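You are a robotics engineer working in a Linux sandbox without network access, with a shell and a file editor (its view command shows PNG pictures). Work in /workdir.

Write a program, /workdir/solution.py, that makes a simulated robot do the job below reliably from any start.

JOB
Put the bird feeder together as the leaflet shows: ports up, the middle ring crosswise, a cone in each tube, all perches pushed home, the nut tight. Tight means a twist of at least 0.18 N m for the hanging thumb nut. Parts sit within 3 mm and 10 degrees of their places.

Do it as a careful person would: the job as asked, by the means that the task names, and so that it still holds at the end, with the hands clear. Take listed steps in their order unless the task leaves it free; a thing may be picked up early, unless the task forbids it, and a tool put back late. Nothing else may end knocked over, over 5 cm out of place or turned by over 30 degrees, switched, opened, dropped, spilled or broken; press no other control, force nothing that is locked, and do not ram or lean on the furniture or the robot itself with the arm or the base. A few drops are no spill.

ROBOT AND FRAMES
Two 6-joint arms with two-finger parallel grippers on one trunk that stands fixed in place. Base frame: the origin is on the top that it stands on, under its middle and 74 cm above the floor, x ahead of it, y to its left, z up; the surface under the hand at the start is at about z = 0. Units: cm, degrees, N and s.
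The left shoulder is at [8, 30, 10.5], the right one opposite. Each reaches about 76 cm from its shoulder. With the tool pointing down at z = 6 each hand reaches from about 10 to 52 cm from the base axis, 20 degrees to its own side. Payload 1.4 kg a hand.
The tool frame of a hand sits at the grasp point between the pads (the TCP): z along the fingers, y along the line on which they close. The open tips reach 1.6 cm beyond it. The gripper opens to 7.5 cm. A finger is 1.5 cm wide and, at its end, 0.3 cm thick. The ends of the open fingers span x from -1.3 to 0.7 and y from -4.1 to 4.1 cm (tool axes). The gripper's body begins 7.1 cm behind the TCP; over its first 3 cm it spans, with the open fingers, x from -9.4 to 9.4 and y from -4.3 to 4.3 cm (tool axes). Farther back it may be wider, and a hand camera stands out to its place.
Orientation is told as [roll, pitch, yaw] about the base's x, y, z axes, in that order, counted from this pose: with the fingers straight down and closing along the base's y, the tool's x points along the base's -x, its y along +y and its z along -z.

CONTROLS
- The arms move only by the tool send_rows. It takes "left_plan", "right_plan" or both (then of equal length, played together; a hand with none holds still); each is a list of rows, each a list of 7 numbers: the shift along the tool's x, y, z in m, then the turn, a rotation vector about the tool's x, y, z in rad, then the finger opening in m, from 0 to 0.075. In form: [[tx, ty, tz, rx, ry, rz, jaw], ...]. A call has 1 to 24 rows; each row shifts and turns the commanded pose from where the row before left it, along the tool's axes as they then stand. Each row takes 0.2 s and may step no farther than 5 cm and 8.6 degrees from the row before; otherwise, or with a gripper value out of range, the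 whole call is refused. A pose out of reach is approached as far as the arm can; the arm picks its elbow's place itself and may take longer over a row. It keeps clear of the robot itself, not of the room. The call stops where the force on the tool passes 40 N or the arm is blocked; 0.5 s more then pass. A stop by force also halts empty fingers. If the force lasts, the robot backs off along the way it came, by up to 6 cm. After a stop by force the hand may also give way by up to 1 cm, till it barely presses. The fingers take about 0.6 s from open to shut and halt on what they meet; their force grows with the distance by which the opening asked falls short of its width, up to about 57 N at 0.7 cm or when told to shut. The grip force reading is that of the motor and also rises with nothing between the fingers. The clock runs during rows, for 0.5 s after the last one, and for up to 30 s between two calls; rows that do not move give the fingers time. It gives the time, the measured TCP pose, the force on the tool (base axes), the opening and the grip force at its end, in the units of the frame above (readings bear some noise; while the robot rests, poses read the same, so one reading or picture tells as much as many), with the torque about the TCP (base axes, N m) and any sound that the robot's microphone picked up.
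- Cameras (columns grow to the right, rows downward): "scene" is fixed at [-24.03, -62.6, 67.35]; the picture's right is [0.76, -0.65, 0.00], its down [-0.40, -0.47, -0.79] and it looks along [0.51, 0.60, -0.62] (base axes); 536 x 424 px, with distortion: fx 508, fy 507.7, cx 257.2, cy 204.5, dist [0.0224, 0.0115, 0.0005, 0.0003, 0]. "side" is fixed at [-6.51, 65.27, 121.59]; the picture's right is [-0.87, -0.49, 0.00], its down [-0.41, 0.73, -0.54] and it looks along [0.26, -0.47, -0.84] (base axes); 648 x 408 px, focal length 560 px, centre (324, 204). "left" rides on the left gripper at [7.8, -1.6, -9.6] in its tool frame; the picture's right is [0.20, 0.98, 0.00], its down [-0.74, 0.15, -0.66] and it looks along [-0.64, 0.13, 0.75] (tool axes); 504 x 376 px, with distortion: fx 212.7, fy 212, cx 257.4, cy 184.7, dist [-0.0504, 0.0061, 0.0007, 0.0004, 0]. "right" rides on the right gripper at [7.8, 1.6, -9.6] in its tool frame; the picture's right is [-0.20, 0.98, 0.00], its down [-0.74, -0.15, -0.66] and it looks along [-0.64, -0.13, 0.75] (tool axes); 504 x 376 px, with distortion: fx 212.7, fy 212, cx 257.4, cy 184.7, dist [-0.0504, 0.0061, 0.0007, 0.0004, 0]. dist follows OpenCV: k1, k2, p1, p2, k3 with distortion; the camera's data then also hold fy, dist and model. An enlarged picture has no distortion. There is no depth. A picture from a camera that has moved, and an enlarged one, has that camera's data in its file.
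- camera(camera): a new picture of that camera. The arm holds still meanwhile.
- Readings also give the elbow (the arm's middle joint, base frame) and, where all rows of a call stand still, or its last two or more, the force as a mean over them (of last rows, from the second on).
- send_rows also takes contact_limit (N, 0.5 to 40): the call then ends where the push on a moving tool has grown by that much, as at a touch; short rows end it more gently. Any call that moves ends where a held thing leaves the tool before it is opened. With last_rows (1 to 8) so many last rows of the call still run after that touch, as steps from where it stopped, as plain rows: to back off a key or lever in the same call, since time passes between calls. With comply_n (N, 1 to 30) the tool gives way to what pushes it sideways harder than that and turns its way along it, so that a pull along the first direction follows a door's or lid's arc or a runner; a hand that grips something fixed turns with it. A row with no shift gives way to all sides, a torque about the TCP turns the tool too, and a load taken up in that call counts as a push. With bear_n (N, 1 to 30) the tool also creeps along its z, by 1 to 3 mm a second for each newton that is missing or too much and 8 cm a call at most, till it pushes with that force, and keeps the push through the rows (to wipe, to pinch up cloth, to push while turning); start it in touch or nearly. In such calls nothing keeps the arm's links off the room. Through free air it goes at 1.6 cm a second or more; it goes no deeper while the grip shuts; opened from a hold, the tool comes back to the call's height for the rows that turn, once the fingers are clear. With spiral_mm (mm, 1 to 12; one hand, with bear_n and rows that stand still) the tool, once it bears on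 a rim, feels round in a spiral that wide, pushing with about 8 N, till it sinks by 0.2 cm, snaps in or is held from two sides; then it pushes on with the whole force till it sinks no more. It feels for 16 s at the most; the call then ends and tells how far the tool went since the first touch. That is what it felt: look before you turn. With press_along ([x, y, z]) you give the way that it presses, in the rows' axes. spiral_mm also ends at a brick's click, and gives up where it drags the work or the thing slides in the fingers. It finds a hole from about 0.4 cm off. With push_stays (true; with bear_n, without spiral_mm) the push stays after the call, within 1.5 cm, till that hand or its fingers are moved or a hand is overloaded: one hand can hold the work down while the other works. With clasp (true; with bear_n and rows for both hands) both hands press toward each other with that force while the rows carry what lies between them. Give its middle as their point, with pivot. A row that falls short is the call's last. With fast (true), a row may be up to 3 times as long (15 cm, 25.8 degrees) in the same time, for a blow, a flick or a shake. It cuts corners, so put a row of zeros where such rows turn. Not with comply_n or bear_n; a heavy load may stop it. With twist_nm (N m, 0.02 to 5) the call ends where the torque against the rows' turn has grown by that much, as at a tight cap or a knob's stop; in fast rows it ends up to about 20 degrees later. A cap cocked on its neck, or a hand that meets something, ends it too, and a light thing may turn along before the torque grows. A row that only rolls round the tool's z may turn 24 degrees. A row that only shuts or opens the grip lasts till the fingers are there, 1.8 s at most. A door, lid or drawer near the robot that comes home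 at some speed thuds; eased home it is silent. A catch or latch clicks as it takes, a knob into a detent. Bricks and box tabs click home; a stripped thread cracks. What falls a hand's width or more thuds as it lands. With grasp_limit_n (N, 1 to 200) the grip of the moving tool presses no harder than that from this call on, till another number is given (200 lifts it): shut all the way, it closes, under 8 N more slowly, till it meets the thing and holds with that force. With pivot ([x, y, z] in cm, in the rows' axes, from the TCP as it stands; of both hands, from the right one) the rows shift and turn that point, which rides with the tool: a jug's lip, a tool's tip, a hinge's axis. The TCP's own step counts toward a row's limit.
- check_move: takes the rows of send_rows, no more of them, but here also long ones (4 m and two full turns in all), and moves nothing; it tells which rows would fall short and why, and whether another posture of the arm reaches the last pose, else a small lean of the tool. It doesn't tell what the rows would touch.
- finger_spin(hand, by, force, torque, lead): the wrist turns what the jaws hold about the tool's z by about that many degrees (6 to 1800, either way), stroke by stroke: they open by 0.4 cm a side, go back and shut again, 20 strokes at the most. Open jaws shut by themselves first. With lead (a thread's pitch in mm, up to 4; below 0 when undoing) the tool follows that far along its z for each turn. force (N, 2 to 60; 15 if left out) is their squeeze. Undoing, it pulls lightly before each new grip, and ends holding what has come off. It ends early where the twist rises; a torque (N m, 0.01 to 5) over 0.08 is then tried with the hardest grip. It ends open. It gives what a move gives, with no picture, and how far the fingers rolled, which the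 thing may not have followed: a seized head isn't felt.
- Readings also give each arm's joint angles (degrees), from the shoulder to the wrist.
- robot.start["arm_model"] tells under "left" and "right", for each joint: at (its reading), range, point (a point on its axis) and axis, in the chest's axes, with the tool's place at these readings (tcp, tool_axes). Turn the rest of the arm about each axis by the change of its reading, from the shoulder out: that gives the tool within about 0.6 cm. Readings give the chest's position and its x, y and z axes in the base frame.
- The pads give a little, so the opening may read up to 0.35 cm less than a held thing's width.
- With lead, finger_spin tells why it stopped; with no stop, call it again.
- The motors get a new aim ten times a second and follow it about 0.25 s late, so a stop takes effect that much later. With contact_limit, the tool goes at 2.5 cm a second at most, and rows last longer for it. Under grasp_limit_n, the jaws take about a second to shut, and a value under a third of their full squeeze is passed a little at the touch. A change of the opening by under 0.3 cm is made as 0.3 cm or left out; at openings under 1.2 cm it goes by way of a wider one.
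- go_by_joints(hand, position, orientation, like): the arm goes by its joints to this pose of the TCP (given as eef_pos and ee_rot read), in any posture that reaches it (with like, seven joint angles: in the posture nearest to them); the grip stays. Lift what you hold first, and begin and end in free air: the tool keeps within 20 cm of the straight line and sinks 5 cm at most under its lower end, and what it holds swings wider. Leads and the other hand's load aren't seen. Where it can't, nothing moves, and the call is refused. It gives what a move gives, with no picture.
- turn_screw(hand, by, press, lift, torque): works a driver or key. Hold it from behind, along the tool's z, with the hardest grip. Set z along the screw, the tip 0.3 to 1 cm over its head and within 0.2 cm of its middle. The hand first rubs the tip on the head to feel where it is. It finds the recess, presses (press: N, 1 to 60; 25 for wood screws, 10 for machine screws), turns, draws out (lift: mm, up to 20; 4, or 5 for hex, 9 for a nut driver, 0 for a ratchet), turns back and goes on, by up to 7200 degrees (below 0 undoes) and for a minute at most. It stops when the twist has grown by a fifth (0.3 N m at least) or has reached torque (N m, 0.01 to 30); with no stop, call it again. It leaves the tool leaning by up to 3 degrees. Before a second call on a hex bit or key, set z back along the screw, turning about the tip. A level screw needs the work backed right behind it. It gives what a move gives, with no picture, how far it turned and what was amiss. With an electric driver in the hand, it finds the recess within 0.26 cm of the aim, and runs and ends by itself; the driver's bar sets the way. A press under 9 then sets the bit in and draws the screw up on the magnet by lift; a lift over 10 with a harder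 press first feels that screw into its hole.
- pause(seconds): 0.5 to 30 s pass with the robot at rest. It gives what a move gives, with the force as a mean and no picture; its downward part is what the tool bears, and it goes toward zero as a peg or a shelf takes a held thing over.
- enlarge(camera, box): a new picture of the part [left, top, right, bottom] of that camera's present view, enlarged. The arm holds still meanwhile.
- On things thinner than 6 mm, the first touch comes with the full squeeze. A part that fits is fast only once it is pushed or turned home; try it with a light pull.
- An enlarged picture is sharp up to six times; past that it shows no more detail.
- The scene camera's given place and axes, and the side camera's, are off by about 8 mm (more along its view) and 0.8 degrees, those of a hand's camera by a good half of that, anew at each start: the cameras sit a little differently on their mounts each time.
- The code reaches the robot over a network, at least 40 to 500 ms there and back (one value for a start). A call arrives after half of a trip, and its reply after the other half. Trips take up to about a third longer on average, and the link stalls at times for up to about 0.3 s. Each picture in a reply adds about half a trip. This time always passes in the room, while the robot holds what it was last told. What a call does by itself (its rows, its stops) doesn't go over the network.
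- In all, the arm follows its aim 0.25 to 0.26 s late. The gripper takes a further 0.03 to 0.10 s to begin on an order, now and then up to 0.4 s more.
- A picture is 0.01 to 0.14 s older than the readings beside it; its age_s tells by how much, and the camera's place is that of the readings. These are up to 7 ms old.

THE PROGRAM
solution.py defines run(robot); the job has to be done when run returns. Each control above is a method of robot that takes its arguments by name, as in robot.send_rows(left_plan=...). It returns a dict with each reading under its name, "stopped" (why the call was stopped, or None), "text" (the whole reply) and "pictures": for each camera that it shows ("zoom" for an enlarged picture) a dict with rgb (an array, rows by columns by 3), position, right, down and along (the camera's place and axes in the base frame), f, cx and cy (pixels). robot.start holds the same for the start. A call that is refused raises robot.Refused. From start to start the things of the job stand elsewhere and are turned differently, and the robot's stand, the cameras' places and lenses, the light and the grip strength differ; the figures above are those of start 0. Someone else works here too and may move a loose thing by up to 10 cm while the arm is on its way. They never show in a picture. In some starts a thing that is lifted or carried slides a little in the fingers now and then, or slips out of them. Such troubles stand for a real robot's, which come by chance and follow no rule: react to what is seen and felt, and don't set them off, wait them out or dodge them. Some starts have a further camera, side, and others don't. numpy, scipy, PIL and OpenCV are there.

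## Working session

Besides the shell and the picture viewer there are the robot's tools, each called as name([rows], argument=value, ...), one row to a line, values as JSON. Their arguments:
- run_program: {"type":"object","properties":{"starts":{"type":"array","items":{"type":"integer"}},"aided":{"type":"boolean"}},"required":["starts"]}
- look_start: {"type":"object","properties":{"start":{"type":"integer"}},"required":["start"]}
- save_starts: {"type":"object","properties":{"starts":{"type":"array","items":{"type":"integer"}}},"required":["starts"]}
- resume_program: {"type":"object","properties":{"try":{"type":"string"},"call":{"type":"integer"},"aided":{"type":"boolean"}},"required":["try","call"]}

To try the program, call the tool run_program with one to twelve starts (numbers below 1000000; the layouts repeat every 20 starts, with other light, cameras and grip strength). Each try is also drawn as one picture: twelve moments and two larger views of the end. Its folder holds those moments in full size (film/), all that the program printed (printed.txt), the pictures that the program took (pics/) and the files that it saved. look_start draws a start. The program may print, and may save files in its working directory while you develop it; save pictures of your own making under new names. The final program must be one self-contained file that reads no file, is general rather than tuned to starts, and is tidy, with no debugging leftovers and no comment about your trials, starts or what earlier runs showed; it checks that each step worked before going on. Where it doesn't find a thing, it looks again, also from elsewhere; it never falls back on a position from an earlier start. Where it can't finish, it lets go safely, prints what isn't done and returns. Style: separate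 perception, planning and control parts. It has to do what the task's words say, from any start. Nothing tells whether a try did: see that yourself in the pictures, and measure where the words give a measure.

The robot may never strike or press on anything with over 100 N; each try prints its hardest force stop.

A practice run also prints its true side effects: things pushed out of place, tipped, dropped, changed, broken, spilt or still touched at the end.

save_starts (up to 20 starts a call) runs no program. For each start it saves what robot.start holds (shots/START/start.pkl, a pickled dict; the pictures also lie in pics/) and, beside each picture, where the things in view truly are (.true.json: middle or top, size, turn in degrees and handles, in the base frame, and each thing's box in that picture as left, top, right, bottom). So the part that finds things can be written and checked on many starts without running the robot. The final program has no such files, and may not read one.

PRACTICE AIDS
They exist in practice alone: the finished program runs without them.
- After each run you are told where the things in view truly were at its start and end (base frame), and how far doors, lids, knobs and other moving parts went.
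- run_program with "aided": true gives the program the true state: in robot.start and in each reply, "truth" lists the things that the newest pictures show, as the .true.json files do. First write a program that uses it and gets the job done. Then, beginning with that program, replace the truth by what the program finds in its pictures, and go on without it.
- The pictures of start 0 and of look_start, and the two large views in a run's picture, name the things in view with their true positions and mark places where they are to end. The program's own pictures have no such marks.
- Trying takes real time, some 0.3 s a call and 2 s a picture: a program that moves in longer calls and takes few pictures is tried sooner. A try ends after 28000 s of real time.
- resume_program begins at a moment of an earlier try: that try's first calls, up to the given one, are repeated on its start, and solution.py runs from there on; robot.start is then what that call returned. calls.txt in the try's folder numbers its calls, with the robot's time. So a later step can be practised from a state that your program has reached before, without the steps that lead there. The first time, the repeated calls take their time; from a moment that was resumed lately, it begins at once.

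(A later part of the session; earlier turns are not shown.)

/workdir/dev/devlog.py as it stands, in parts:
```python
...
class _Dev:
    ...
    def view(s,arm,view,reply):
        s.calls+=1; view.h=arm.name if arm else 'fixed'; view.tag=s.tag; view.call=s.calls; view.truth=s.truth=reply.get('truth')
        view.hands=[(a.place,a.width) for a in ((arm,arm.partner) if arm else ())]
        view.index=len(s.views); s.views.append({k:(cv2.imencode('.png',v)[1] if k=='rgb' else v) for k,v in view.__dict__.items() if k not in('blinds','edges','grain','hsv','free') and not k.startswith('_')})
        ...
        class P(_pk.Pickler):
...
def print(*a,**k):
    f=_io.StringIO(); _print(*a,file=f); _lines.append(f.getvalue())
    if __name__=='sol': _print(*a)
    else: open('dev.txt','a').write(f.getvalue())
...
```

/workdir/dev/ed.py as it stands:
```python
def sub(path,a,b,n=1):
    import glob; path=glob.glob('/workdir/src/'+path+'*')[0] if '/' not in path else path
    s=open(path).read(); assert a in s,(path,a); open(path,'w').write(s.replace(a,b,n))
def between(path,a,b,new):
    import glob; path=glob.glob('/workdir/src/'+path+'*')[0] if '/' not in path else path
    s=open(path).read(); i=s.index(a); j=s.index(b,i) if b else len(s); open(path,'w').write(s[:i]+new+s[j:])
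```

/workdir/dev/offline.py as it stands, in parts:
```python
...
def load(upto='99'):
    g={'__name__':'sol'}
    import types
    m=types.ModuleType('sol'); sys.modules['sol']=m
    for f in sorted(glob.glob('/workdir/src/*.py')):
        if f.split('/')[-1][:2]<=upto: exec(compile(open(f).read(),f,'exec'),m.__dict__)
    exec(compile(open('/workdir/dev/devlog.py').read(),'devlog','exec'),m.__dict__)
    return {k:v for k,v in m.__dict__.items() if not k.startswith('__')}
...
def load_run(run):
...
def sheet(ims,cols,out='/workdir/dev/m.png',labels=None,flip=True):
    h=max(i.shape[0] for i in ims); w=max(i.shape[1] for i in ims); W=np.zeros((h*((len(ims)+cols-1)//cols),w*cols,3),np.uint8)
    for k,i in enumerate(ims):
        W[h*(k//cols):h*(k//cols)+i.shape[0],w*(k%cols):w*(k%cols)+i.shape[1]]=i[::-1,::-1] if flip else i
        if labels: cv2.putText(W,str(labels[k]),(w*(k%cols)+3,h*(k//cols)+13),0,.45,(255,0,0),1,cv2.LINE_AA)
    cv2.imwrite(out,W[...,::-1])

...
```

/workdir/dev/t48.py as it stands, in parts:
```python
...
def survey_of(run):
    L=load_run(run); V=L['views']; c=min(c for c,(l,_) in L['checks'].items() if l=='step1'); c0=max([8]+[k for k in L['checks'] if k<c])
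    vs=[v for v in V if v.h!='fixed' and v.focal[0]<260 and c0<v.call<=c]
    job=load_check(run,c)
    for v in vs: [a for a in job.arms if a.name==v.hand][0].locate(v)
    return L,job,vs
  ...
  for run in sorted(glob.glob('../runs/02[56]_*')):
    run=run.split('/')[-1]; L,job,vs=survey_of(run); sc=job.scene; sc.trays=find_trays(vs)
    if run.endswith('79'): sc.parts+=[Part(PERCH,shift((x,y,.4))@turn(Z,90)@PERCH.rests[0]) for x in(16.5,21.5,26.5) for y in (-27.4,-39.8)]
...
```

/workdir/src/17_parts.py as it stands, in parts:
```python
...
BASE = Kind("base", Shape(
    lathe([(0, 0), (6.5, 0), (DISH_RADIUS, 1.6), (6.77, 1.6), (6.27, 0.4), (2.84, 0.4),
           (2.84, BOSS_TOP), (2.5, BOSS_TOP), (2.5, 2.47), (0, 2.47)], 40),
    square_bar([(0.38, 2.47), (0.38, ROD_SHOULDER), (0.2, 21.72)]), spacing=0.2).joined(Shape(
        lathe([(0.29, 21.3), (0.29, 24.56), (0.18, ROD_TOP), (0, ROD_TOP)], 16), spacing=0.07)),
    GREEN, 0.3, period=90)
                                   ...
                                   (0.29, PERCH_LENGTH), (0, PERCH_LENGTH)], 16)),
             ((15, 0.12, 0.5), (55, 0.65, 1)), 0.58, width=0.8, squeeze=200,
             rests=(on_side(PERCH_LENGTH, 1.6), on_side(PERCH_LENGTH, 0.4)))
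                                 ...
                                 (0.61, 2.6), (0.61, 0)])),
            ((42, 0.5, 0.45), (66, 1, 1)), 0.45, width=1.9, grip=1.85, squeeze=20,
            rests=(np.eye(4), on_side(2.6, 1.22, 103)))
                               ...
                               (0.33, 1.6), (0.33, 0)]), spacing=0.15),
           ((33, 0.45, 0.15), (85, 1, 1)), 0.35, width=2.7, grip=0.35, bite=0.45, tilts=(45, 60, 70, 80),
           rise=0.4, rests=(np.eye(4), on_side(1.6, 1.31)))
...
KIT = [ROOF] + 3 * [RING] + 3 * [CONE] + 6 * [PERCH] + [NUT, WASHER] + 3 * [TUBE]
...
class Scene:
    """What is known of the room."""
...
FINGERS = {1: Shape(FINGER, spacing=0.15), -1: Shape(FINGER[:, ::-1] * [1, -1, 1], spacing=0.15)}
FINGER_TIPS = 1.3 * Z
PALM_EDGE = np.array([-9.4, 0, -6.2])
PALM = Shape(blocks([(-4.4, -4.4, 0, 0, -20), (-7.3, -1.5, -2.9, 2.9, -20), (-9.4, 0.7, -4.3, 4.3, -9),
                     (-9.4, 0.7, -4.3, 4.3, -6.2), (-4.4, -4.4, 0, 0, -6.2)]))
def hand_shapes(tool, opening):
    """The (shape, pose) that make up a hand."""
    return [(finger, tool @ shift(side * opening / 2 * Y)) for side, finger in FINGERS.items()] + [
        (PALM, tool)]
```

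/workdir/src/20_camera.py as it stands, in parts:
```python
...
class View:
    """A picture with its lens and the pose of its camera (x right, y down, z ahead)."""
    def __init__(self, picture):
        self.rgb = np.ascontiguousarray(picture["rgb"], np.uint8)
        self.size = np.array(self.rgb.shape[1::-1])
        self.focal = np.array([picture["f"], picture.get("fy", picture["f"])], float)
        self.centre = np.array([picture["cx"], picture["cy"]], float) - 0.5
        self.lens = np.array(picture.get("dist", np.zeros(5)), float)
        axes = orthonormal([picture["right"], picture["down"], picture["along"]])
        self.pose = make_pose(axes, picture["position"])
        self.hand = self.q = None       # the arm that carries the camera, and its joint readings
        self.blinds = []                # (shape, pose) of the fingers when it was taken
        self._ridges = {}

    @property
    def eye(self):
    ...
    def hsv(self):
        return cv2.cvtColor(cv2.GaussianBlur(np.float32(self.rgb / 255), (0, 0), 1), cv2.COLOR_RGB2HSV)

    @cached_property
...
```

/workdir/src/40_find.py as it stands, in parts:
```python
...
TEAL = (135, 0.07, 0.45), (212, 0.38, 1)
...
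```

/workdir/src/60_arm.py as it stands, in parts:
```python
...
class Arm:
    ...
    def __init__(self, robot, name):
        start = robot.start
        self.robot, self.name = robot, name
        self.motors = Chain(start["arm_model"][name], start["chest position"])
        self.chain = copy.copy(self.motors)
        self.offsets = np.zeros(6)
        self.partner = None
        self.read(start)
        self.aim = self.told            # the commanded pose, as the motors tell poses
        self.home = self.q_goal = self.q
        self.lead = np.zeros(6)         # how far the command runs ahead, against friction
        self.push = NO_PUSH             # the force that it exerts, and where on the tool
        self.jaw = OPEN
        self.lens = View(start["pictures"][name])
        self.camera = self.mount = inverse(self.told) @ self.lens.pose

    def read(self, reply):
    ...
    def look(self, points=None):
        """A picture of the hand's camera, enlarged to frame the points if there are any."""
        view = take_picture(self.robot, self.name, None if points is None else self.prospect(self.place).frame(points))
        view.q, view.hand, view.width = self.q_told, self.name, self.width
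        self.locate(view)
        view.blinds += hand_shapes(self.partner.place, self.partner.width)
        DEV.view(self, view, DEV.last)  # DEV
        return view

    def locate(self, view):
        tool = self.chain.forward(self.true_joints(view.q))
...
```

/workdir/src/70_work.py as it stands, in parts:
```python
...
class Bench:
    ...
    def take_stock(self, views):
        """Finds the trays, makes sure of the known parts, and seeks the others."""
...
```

View /workdir/dev/m.png

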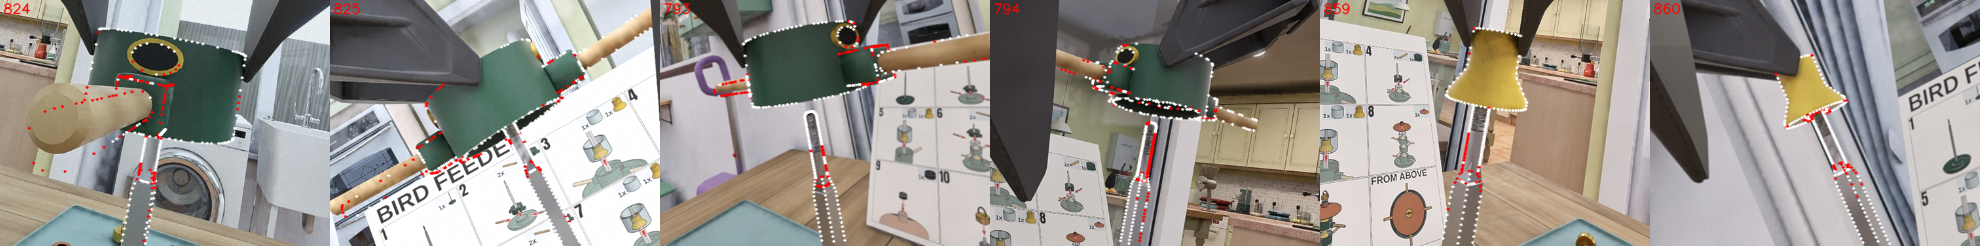

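```bash
cd /workdir/dev; sed -i 's/L,job,vs=survey_of(run); sc=job.scene$/L,job,vs=survey_of(run); sc=job.scene; sc.trays=find_trays(vs)/' t48.py; python3 t48.py; python3 - <<'E'
import pickle,numpy as np,cv2
np.set_printoptions(precision=2,suppress=True,linewidth=200)
o=pickle.load(open('/tmp/col.pkl','rb'))
H=lambda c:cv2.cvtColor(np.float32(c).reshape(1,-1,3),cv2.COLOR_RGB2HSV)[0]
for (s,h),d in o.items():
    if h=='right': print(s,np.median(d['tray'],0),'wood',np.median(d['wood'],0),'perch',np.median(H(d['perch']),0),'vsd',d['per'][:,1].std().round(2))
E
```

```text
40 [0.52 0.58 0.55] wood [0.64 0.53 0.4 ] perch [37.93  0.29  0.65] vsd 0.04
41 [0.6 0.7 0.7] wood [0.77 0.68 0.54] perch [49.85  0.21  0.7 ] vsd 0.04
44 [0.55 0.61 0.6 ] wood [0.67 0.58 0.45] perch [38.96  0.27  0.69] vsd 0.04
46 [0.59 0.66 0.64] wood [0.71 0.61 0.46] perch [40.41  0.28  0.74] vsd 0.07
47 [0.61 0.72 0.71] wood [0.77 0.68 0.52] perch [45.79  0.23  0.78] vsd 0.08
48 [0.58 0.63 0.6 ] wood [0.71 0.59 0.44] perch [36.41  0.33  0.75] vsd 0.03
49 [0.63 0.7  0.7 ] wood [0.77 0.67 0.54] perch [39.49  0.22  0.78] vsd 0.03
50 [0.59 0.66 0.65] wood [0.72 0.62 0.48] perch [38.27  0.26  0.73] vsd 0.03
51 [0.61 0.71 0.72] wood [0.74 0.66 0.54] perch [47.26  0.18  0.75] vsd 0.06
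53 [0.52 0.62 0.62] wood [0.64 0.59 0.46] perch [50.19  0.21  0.67] vsd 0.03
54 [0.56 0.62 0.62] wood [0.68 0.58 0.47] perch [36.85  0.25  0.71] vsd 0.02
55 [0.48 0.54 0.54] wood [0.58 0.48 0.39] perch [34.64  0.27  0.61] vsd 0.03
61 [0.57 0.66 0.67] wood [0.72 0.64 0.52] perch [44.21  0.18  0.72] vsd 0.03
62 [0.56 0.63 0.62] wood [0.67 0.57 0.44] perch [36.92  0.28  0.71] vsd 0.03
63 [0.59 0.71 0.73] wood [0.74 0.68 0.56] perch [50.37  0.17  0.76] vsd 0.08
65 [0.64 0.74 0.75] wood [0.77 0.7  0.57] perch [45.11  0.2   0.8 ] vsd 0.07
68 [0.53 0.61 0.6 ] wood [0.65 0.57 0.44] perch [44.4   0.25  0.66] vsd 0.04
69 [0.57 0.7  0.72] wood [0.69 0.65 0.53] perch [58.16  0.15  0.73] vsd 0.05
72 [0.64 0.73 0.73] wood [0.72 0.64 0.51] perch [42.81  0.2   0.8 ] vsd 0.04
73 [0.52 0.61 0.59] wood [0.64 0.55 0.41] perch [42.75  0.28  0.68] vsd 0.04
76 [0.56 0.69 0.71] wood [0.7  0.65 0.53] perch [58.04  0.19  0.66] vsd 0.04
77 [0.64 0.75 0.77] wood [0.79 0.71 0.58] perch [45.01  0.18  0.81] vsd 0.04
78 [0.58 0.71 0.74] wood [0.72 0.67 0.56] perch [54.71  0.16  0.74] vsd 0.04
79 [0.46 0.59 0.64] wood [0.57 0.54 0.46] perch [65.03  0.15  0.62] vsd 0.03
```

View /workdir/dev/m.png

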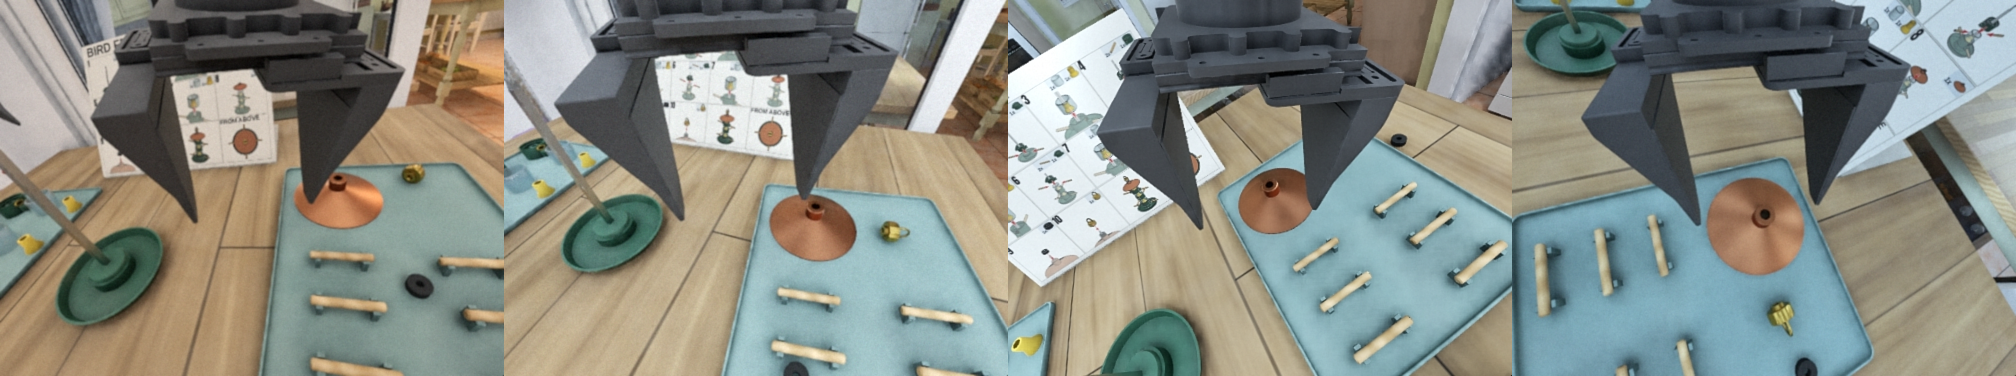

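```bash
cd /workdir/dev; cat > t49.py <<'E'
from t48 import *
o=pickle.load(open('/tmp/col.pkl','rb')); R=[]
for run in sorted(glob.glob('../runs/02[56]_*')):
    run=run.split('/')[-1]; L,job,vs=survey_of(run)
    for h in('left','right'):
        G=[]
        for v in vs:
            if v.hand==h: m=cv2.dilate(v.free,np.ones((15,15)))==0; G.append(v.rgb[m].mean(0)/255)
        G=np.array(G); o[run[-2:],h]['grey']=g=G.mean(0); w=np.median(o[run[-2:],h]['wood'],0); t=np.median(o[run[-2:],h]['tray'],0)
        R.append(np.log([w[0]/w[1],w[2]/w[1],w[1],g[0]/g[1],g[2]/g[1],g[1],t[0]/t[1],t[2]/t[1],t[1]]).tolist()+np.log(G[:,[0,2]]/G[:,1:2]).std(0).tolist())
R=np.array(R); np.set_printoptions(precision=3); print(np.exp(R.mean(0))); print(R.std(0)); print((R[:,:3]-R[:,3:6]).std(0),(R[:,:3]-R[:,6:9]).std(0))
pickle.dump(o,open('/tmp/col.pkl','wb'))
E
python3 t49.py
```

```text
[1.137 0.794 0.58  0.993 1.021 0.253 0.835 1.008 0.632 1.015 1.015]
[0.032 0.028 0.117 0.041 0.033 0.128 0.047 0.025 0.101 0.005 0.005]
[0.018 0.013 0.042] [0.037 0.013 0.028]
```

```bash
cd /workdir/dev; cat > t50.py <<'E'
from offline import *
o=pickle.load(open('/tmp/col.pkl','rb'))
H=lambda c:cv2.cvtColor(np.float32(np.minimum(c,1)).reshape(1,-1,3),cv2.COLOR_RGB2HSV)[0]
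C={k.name:k.colour for k in KIT+[BASE]}; C['tray']=TEAL; C['wood']=TEAL
inr=lambda h,c:np.all((h>=c[0])&(h<=c[1]),1).mean()
for k,c in C.items():
    side='left' if k in('ring','cone','tube') else 'right'
    A=[H(d[k]*0.253/d['grey']) for (s,h),d in o.items() if h==side and k in d]; P=np.array([np.percentile(a,[15,50,85],axis=0).T for a in A])
    print(k,'H',P[:,0].mean(0).round(),'S',P[:,1].mean(0),'V',P[:,2].mean(0),'in',np.percentile([inr(a,c) for a in A],[0,50]),'raw',round(min(inr(H(d[k]),c) for (s,h),d in o.items() if h==side and k in d),2),
      'wood',round(max(inr(H(d['wood']*0.253/d['grey']),c) for d in o.values()),2))
E
python3 t50.py
```

```text
roof H [21. 23. 25.] S [0.42 0.52 0.61] V [0.47 0.58 0.71] in [0.74 0.87] raw 0.77 wood 0.0
ring H [153. 160. 169.] S [0.27 0.35 0.46] V [0.19 0.3  0.44] in [0.84 0.93] raw 0.71 wood 0.18
cone H [48. 50. 61.] S [0.3  0.56 0.67] V [0.52 0.68 0.8 ] in [0.46 0.55] raw 0.41 wood 0.0
perch H [40. 45. 78.] S [0.13 0.23 0.3 ] V [0.53 0.68 0.8 ] in [0.47 0.72] raw 0.32 wood 0.93
nut H [43. 51. 85.] S [0.28 0.48 0.63] V [0.35 0.46 0.63] in [0.39 0.55] raw 0.28 wood 0.01
washer H [157. 163. 198.] S [0.09 0.16 0.22] V [0.15 0.22 0.35] in [0.62 0.82] raw 0.58 wood 0.04
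tube H [179. 185. 188.] S [0.16 0.2  0.24] V [0.56 0.61 0.67] in [1. 1.] raw 1.0 wood 1.0
base H [ 67. 155. 160.] S [0.21 0.34 0.42] V [0.27 0.38 0.47] in [0.61 0.68] raw 0.53 wood 0.16
tray H [ 28. 179. 181.] S [0.17 0.19 0.41] V [0.54 0.65 0.71] in [0.68 0.71] raw 0.66 wood 0.08
wood H [36. 38. 49.] S [0.28 0.3  0.33] V [0.52 0.67 0.72] in [0.   0.01] raw 0.0 wood 0.08
```

```bash
cd /workdir/dev; PYTHONPATH=. python3 - <<'E'
from ed import *
sub('20','''        self._ridges = {}

''','''        self.gain = np.ones(3)          # undoes the camera's colour cast
        self._ridges = {}

''')
sub('20','''        return cv2.cvtColor(cv2.GaussianBlur(np.float32(self.rgb / 255), (0, 0), 1), cv2.COLOR_RGB2HSV)
''','''        balanced = np.float32(np.minimum(self.rgb * self.gain / 255, 1))
        return cv2.cvtColor(cv2.GaussianBlur(balanced, (0, 0), 1), cv2.COLOR_RGB2HSV)

    @property
    def finger_colour(self):
        return self.rgb[cv2.dilate(self.free, np.ones((15, 15))) == 0].mean(0)
''')
sub('17','FINGER_TIPS = 1.3 * Z\n','FINGER_TIPS = 1.3 * Z\nFINGER_GREY = 64\n')
sub('60','''        self.lens = View(start["pictures"][name])
''','''        self.lens = View(start["pictures"][name])
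        self.greys = []                 # the colours in which its camera has shown the fingers
''')
sub('60','''        view.blinds += hand_shapes(self.partner.place, self.partner.width)
''','''        view.blinds += hand_shapes(self.partner.place, self.partner.width)
        if points is None:
            self.greys.append(view.finger_colour)
        view.gain = FINGER_GREY / np.median(self.greys, axis=0)
''')
sub('17','((15, 0.12, 0.5), (55, 0.65, 1))','((20, 0.1, 0.48), (70, 0.6, 1))')
sub('17','((42, 0.5, 0.45), (66, 1, 1))','((42, 0.44, 0.45), (68, 1, 1))')
sub('17','((33, 0.45, 0.15), (85, 1, 1))','((35, 0.41, 0.15), (85, 1, 1))')
E
cat > t51.py <<'E'
"offline stock-taking on stored surveys"
from t48 import *
import sol,re
for run in sorted(glob.glob('../runs/'+sys.argv[1])):
    run=run.split('/')[-1]; L,job,vs=survey_of(run); lines=[]; sol.print=lambda *a:lines.append(' '.join(map(str,a)))
    for h in('left','right'):
        G=[]
        for v in vs:
            if v.hand==h: G.append(v.finger_colour); v.gain=FINGER_GREY/np.median(G,0)
    old=job.scene; sc=job.scene=Scene(job.arms,old.base); sc.leaflet=getattr(old,'leaflet',getattr(job,'leaflet',None)); job.surveyed=True; job.take_stock(vs); out=[]
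    for l in lines:
        if 'seek' in l:
            k=l.split()[1]; n=sum(x.name==k for x in KIT); S=re.findall(r'([\d.]+)/([\d.]+)\(',l); out.append('%s %s/%s>%s'%(k[:2],min(s[0] for s in S[:n])[1:],min(s[1] for s in S[:n])[1:],S[n][0][1:] if len(S)>n else ''))
    print(run[-2:],*out,lines[-1][7:])
E
python3 t51.py '025*' > o1.txt & python3 t51.py '026*' > o2.txt; wait; cat o1.txt o2.txt; python3 - <<'E'
from offline import *
L=load_run('025_start53'); V=[v for v in L['views'] if 955<v.call<990][:8]; sheet([cv2.resize(v.rgb[::-1,::-1] if v.h=='fixed' else v.rgb,(480,358)) for v in V],4,labels=[(v.call,v.h) for v in V])
E
```

```text
40 ro .85/.89> ri .56/.94> co .63/.60>.34 pe .80/.82>.44 nu .68/.67>.29 wa .73/.78>.22 tu .51/.00>.20  []
41 ro .81/.91> ri .56/.95> co .67/.60>.32 pe .61/.42>.40 nu .56/.61> wa .56/.67>.18 tu .43/.00>.18  []
44 ro .82/.78> ri .58/.94> co .75/.63>.35 pe .83/.80>.39 nu .80/.69> wa .80/.79>.16 tu .48/.00>.17  []
46 ro .82/.90> ri .51/.94> co .66/.61>.34 pe .80/.68>.37 nu .74/.62>.07 wa .69/.62>.14 tu .37/.00>.18  []
47 ro .85/.90> ri .49/.95> co .63/.57>.33 pe .82/.67>.37 nu .62/.63> wa .77/.83>.27 tu .37/.00>.21  []
48 ro .81/.89> ri .52/.92>.12 co .72/.66>.32 pe .86/.83>.48 nu .58/.65>.38 wa .77/.82>.16 tu .50/.00>.20  []
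49 ro .84/.86> ri .52/.85>.18 co .74/.64>.40 pe .89/.79>.34 nu .75/.68> wa .82/.94>.40 tu .39/.00>.18  []
50 ro .82/.92> ri .52/.94>.12 co .69/.64>.33 pe .83/.73>.51 nu .55/.78> wa .80/.83>.30 tu .45/.00>.23  []
51 ro .82/.91>.11 ri .59/.97> co .71/.58>.28 pe .82/.77>.44 nu .58/.47>.29 wa .68/.89>.21 tu .46/.00>.21  []
53 ro .84/.84> ri .54/.92> co .67/.58>.34 pe .87/.78>.37 nu .62/.54> wa .84/.84>.31 tu .43/.00>.22  []
54 ro .83/.81> ri .54/.96> co .76/.63>.28 pe .82/.72>.38 nu .58/.52> wa .83/.86>.24 tu .54/.00>.20  []
55 ro .81/.91> ri .52/.93> co .73/.61>.33 pe .77/.65>.18 nu .56/.53> wa .79/.89>.24 tu .48/.00>.25  []
61 ro .82/.92> ri .59/.95> co .73/.61>.30 pe .81/.76>.33 nu .54/.57> wa .74/.91>.25 tu .53/.00>.21  []
62 ro .82/.93> ri .54/.94> co .67/.67>.28 pe .84/.81>.35 nu .48/.84>.39 wa .74/.78>.32 tu .38/.00>.22  []
63 ro .82/.92> ri .53/.95> co .67/.57>.33 pe .78/.68>.49 nu .52/.78> wa .77/.93>.28 tu .39/.00>.22  []
65 ro .83/.90> ri .57/.93> co .73/.66>.32 pe .83/.76>.35 nu .50/.79>.16 wa .79/.82>.19 tu .47/.00>.23  []
68 ro .87/.90> ri .54/.95> co .69/.60>.31 pe .81/.57>.31 nu .61/.61> wa .84/.86>.22 tu .41/.00>.18  []
69 ro .81/.89>.22 ri .55/.96>.24 co .72/.64> pe .84/.80>.32 nu .69/.65> wa .78/.91>.35 tu .51/.00>.18  []
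72 ro .85/.91> ri .39/.87>.18 co .73/.64>.38 pe .88/.74>.42 nu .59/.61>.18 wa .79/.89>.21 tu .50/.00>.22  []
73 ro .84/.88> ri .59/.92> co .78/.67>.35 pe .83/.72>.31 nu .62/.58> wa .79/.83>.30 tu .52/.00>.22  []
76 ro .84/.91>.15 ri .41/.85> co .63/.58>.31 pe .73/.61>.34 nu .62/.58>.11 wa .77/.86>.30 tu .29/.00>.22  []
77 ro .79/.90>.23 ri .55/.95>.20 co .67/.65>.31 pe .82/.81>.45 nu .52/.52>.28 wa .72/.79>.25 tu .42/.00>.20  []
78 ro .85/.92>.17 ri .57/.95> co .72/.63>.33 pe .80/.78>.33 nu .59/.60> wa .80/.87>.24 tu .47/.00>.21  []
79 ro .85/.93> ri .53/.83> co .74/.66>.36 pe .85/.82>.34 nu .55/.57>.16 wa .76/.77>.37 tu .49/.00>.21  []
```

View /workdir/dev/m.png

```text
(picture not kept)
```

```bash
cd /workdir; sed -n '/def push_in/,/def see_base/p;/def thread/,/def tighten/p' src/80_job.py; dev/build.sh dev/main.py
```

```text
    def push_in(self, perch, socket, most):
        """Pushes a started perch in with up to that force and lets go of it. Returns where the hand did so."""
        pusher = perch.carrier
        with suppress(Trouble):
            self.press(perch, socket, [(0.35 * most, 0.7), (0.6 * most, 1.1), (0.8 * most, 1.4), (most, 1.5),
                                       (0.5 * most, 1.5), (3, 1.5)])
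        pusher.set_jaw(opening_for(PERCH))
        self.press(perch, socket, [(0, 1.5)])
        tool = pusher.goal
        self.let_go(perch, shift(-3 * tool[:3, 2]))
        return tool

    def push_home(self, perch, ring, side, socket):
        """Pushes a started perch in, and again harder while it is seen to stand out too far."""
        pusher, before = perch.carrier, ring.kind
        tool = self.push_in(perch, socket, 25)
        self.scene.lose(perch)
        ring.kind = RINGS[RINGS.index(before) + 1]
        for most in (31, 35, 35, None):
            depth = self.measure_perch(ring, side)
            if depth is None:
                ring.kind = before
                raise Trouble("a perch isn't in its socket")
            if depth > SOCKET_DEPTH - 0.17:
                return
            if most:
                self.go(pusher, pusher.chain.reach(tool @ shift(-3 * Z)), polite=False)
                pusher.set_jaw(opening_for(PERCH))
                pusher.settle(tool)
                self.grasp(pusher, perch)
                tool = self.push_in(perch, socket, most)
        print(f"Not done: a perch stands {10 * (SOCKET_DEPTH - depth):.0f} mm short of home.")

    def fit_perch(self, ring):
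        """Fetches a perch with the other hand and pushes it home in a held ring."""
        holder, pusher = ring.carrier, ring.carrier.partner
        side = 180 if ring.kind is RING else 0
        perch = self.fetch([part for part in self.scene.parts if part.kind is PERCH], [pusher])
        if perch.pose[0, 2] > 0:
            about = shift(PERCH_LENGTH * Z) @ turn(X, 180)
            perch.pose, perch.origin = perch.pose @ about, perch.origin @ about
        holder.set_jaw(0, grasp_limit_n=200)
        place, mouth = meeting(self.scene, ring, perch, side)
        self.go(holder, holder.chain.reach(place @ inverse(ring.pose)))
        self.see_held(ring)
        self.go(pusher, pusher.chain.reach(ring.place @ mouth @ shift(3 * Z) @ inverse(perch.pose)), polite=False)
        with pusher.backing_out():
            socket = self.start_perch(perch, ring, mouth)
        self.push_home(perch, ring, side, socket)

    def ready_ring(self):
        """A ring with both its perches."""
        if self.loose(*RINGS[::-1])[0].kind is not FULL_RING:
            self.loose(PERCH)
            ring = self.fetch(self.loose(*RINGS[::-1]), self.arms)
            while ring.kind is not FULL_RING:
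                self.fit_perch(ring)

    def take_for_rod(self, kind, seat):
        """Gets such a part into a hand in a way that suits the rod; returns it and its yaw there."""
        for least in (0.35, 0, 0, 0):
            parts = self.loose(kind)
            if kind is NUT:
                self.inspect_nut(parts[0])
            ways = threading_ways(self.scene, kind, self.scene.base.place @ seat)
            print("   ways", len(ways), round(ways[0][0], 2), ways[0][1].name, round(ways[0][3]))  # DEV
            if parts[0].carrier is None:
                if choice := handiest(self.scene, parts, ways, least):
                    arm, part, part.pose, grasp, yaw = choice
                    self.take(arm, part, part.pose @ grasp)
                    return part, yaw
                parts = [self.fetch(parts, self.arms)]
            places = (staging_place(self.scene, parts[0], arm, grasp) for _, arm, grasp, _ in ways[::8])
            place = next((place for place in places if place is not None), None)
            self.put(parts[0], spare_place(self.scene, parts[0]) if place is None else place)
        raise Trouble(f"no way to take the {kind.name} to the rod")

    def see_base(self, arm):
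    def thread(self, part, yaw):
        """Gets the held part onto the rod's tip. Returns the base's foot as its arm reckons it."""
        arm, foot, entry = part.carrier, self.scene.base.place[:3, 3], ROD_TOP - part.kind.bore
        for attempt in range(8):
            arm.settle(holding(part, foot + (ROD_TOP + (0.5 if attempt else 1.2)) * Z, yaw))
            foot = self.sight_rod(part, ROD_TOP)
            if attempt and norm((part.place[:3, 3] - foot)[:2]) < 0.3:
                arm.settle(holding(part, foot + (entry + 0.25) * Z, yaw), 0.1)
                arm.line(holding(part, foot + (entry - 0.8) * Z, yaw), 2)
                if arm.lag[2] > 0.3:
                    arm.bear_down((2, 0), part.middle)
                rod = self.sight_rod(part, ROD_TOP)
                if norm((part.place[:3, 3] - rod)[:2]) < 0.6 and part.place[2, 3] - foot[2] < entry - 0.3:
                    return foot
        raise Trouble(f"the {part.kind.name} didn't go over the rod")

    def feel_down(self, part, foot, heights, yaw):
        """Lowers a part from height to height; tells whether it went freely all the way."""
        for height in heights:
            part.carrier.line(holding(part, foot + height * Z, yaw), 5)
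            if part.carrier.lag[2] > 0.55:
                print("   jam", height, part.carrier.lag)  # DEV
                return False
        return True

    def lower(self, part, foot, height, yaw, firmness=1.0):
        """Brings a threaded part down over the rod's shoulder to its seat at that height."""
        arm = part.carrier
        heights = np.arange(min(ROD_SHOULDER + 0.9, part.place[2, 3] + 1), max(ROD_SHOULDER - 2.2, height + 0.8), -0.7)
        for twist in (0, 6, -6, 12, -12):
            if self.feel_down(part, foot, heights, yaw + twist):
                break
        else:
            raise Trouble(f"the {part.kind.name} sticks on the rod")
        arm.line(holding(part, foot + (height + 1.1) * Z, yaw + twist), 6)
        if part.kind is TUBE:
            foot = self.sight_rod(part, height)
        arm.line(holding(part, foot + (height + 0.7) * Z, yaw + twist), 3)
        arm.line(holding(part, foot + (height + 0.3) * Z, yaw + twist), 2)
        force = firmness * part.kind.press
        arm.exert(-min(force, 3) * Z, part.middle)
        arm.line(holding(part, foot + (height + 0.1) * Z, yaw + twist), 2)
        arm.bear_down((0.6 * force, force, 0.4 * force, 0) if force > 3 else (0,), part.middle)

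    def stroke(self, arm, spot, degrees, force):
        """Bears down on the gripped nut, so that the base stays put, and turns it; tells if it got tight."""
        arm.bear_down((0.4 * force, force), spot + Z)
        tight = arm.swing(spot, degrees, twist_nm=TIGHT)
        print("   stroke", DEV.calls, tight, arm.lag, arm.force, arm.torque, [(t["centre"], t["yaw"], t["tilt"]) for t in DEV.true("base")])  # DEV
        arm.bear_down((0.4 * force, 0), spot + Z)
        return tight

    def leave(self, part):
        """Lets go of a part on the rod, where it has yet to be seen."""
        self.let_go(part, shift(-6 * part.carrier.place[:3, 2]))
        self.scene.lose(part)

    def bring(self, kind, seat):
        """Fetches such a part and leaves it on the rod."""
        if self.scene.lost - self.unfound:
            self.search()
        if kind is FULL_RING:
            self.ready_ring()
        part, yaw = self.take_for_rod(kind, seat)
        arm, foot, height = part.carrier, self.scene.base.place[:3, 3], seat[2, 3]
        yaws = [yaw]
        if kind is NUT:
            yaws = stroke_range(self.scene, arm, angle_between(part.pose[:3, 2], -Z), (height, ROD_TOP + 2.5))
        self.take_places(arm, [holding(part, foot + z * Z, yaws[0]) for z in np.linspace(ROD_TOP + 2.5, height, 5)]
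                         + [holding(part, foot + height * Z, yaw) for yaw in yaws[::-6]], height)
        self.over_rod = True
        self.see_held(part)
        print("   palm", palm_gap(part).round(2))  # DEV
        with arm.backing_out():
            foot = self.thread(part, yaws[0])
            if kind is NUT:
                self.stroke(arm, (arm.goal @ part.pose)[:3, 3], yaws[-1] - yaws[0], 7)
            elif height < ROD_TOP - 12 and palm_gap(part) < 0.6:
                raise Trouble(f"the {kind.name} sits too deep in the hand")
            else:
                self.lower(part, foot, height, yaw)
        self.leave(part)

    def reseat(self, kind, seat, place, firmness):
        """Takes hold of a part that is on the rod but off its seat, and sets it down anew."""
        _, arm, grasp, yaw = threading_ways(self.scene, kind, self.scene.base.place @ seat)[0]
        spin = yaw - heading(place[:3, 0])
        part = Part(kind, place @ turn(Z, spin - wrapped(spin, kind.period)))
        tool = shift(place[:3, 3]) @ turn(Z, heading(part.place[:3, 0])) @ grasp
        self.take_places(arm, [tool @ shift(-5 * Z), tool], seat[2, 3])
        arm.settle(tool)
        self.grasp(arm, part)
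        self.scene.parts.append(part)
        self.see_held(part)
        arm.line(shift(0.8 * Z) @ arm.goal, 3)
        self.lower(part, self.sight_rod(part, seat[2, 3]), seat[2, 3], yaw, firmness)
        self.leave(part)

    def see_threaded(self, kind, seat):
        """The pose of such a part on the rod; None if there is none."""
        base, views = self.scene.base, []
        part = Part(kind, base.place @ seat)
        marks = np.r_[part.middle + lattice(X, Y, kind.radius, kind.radius), [part.middle + 4 * Z, base.middle]]
        for arm in self.arms:
            views += self.views_of(arm, marks, (17, 32), lambda eye: 1 - abs(unit(eye - part.middle)[2] - 0.3) / 3)
        if not views:
            raise Trouble("the rod can't be seen")
        guess = find_threaded(part, base, views)
        return guess.pose if guess.support > max(kind.proof, 0.35) else None

    def mount(self, kind, height, angle):
        """Puts such a part on the rod, unless it is there already, and sees to it that it sits right."""
        base, seat = self.scene.base, shift(height * Z) @ turn(Z, angle)
        if not self.over_rod or not self.scene.lost[pieces_of(kind)[0]] or self.see_threaded(kind, seat) is None:
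            self.over_rod = False
            self.bring(kind, seat)
        for firmness in (1.4, 1.8, 2.2):
            self.see_base(max(self.arms, key=lambda arm: norm(arm.place[:2, 3] - base.middle[:2])))
            place = self.see_threaded(kind, seat)
            print("   TRUE", [(t["name"][-5:], t["centre"], t["yaw"], t["tilt"]) for t in sorted(DEV.truth or [], key=lambda t: -t["centre"][2] - 99 * ("base" in t["name"])) if norm(t["centre"][:2] - base.middle[:2]) < 3][:3])  # DEV
            if place is None:
                break
            if is_seated(kind, inverse(base.place @ seat) @ place):
                self.scene.pile(kind, seat, np.clip(place[2, 3] - height, 0, 0.3 * (kind is TUBE)))
                self.over_rod = False
                return
            self.reseat(kind, seat, place, firmness)
        raise Trouble(f"the {kind.name} isn't on its seat")

    def tighten(self):
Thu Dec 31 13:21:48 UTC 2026
```

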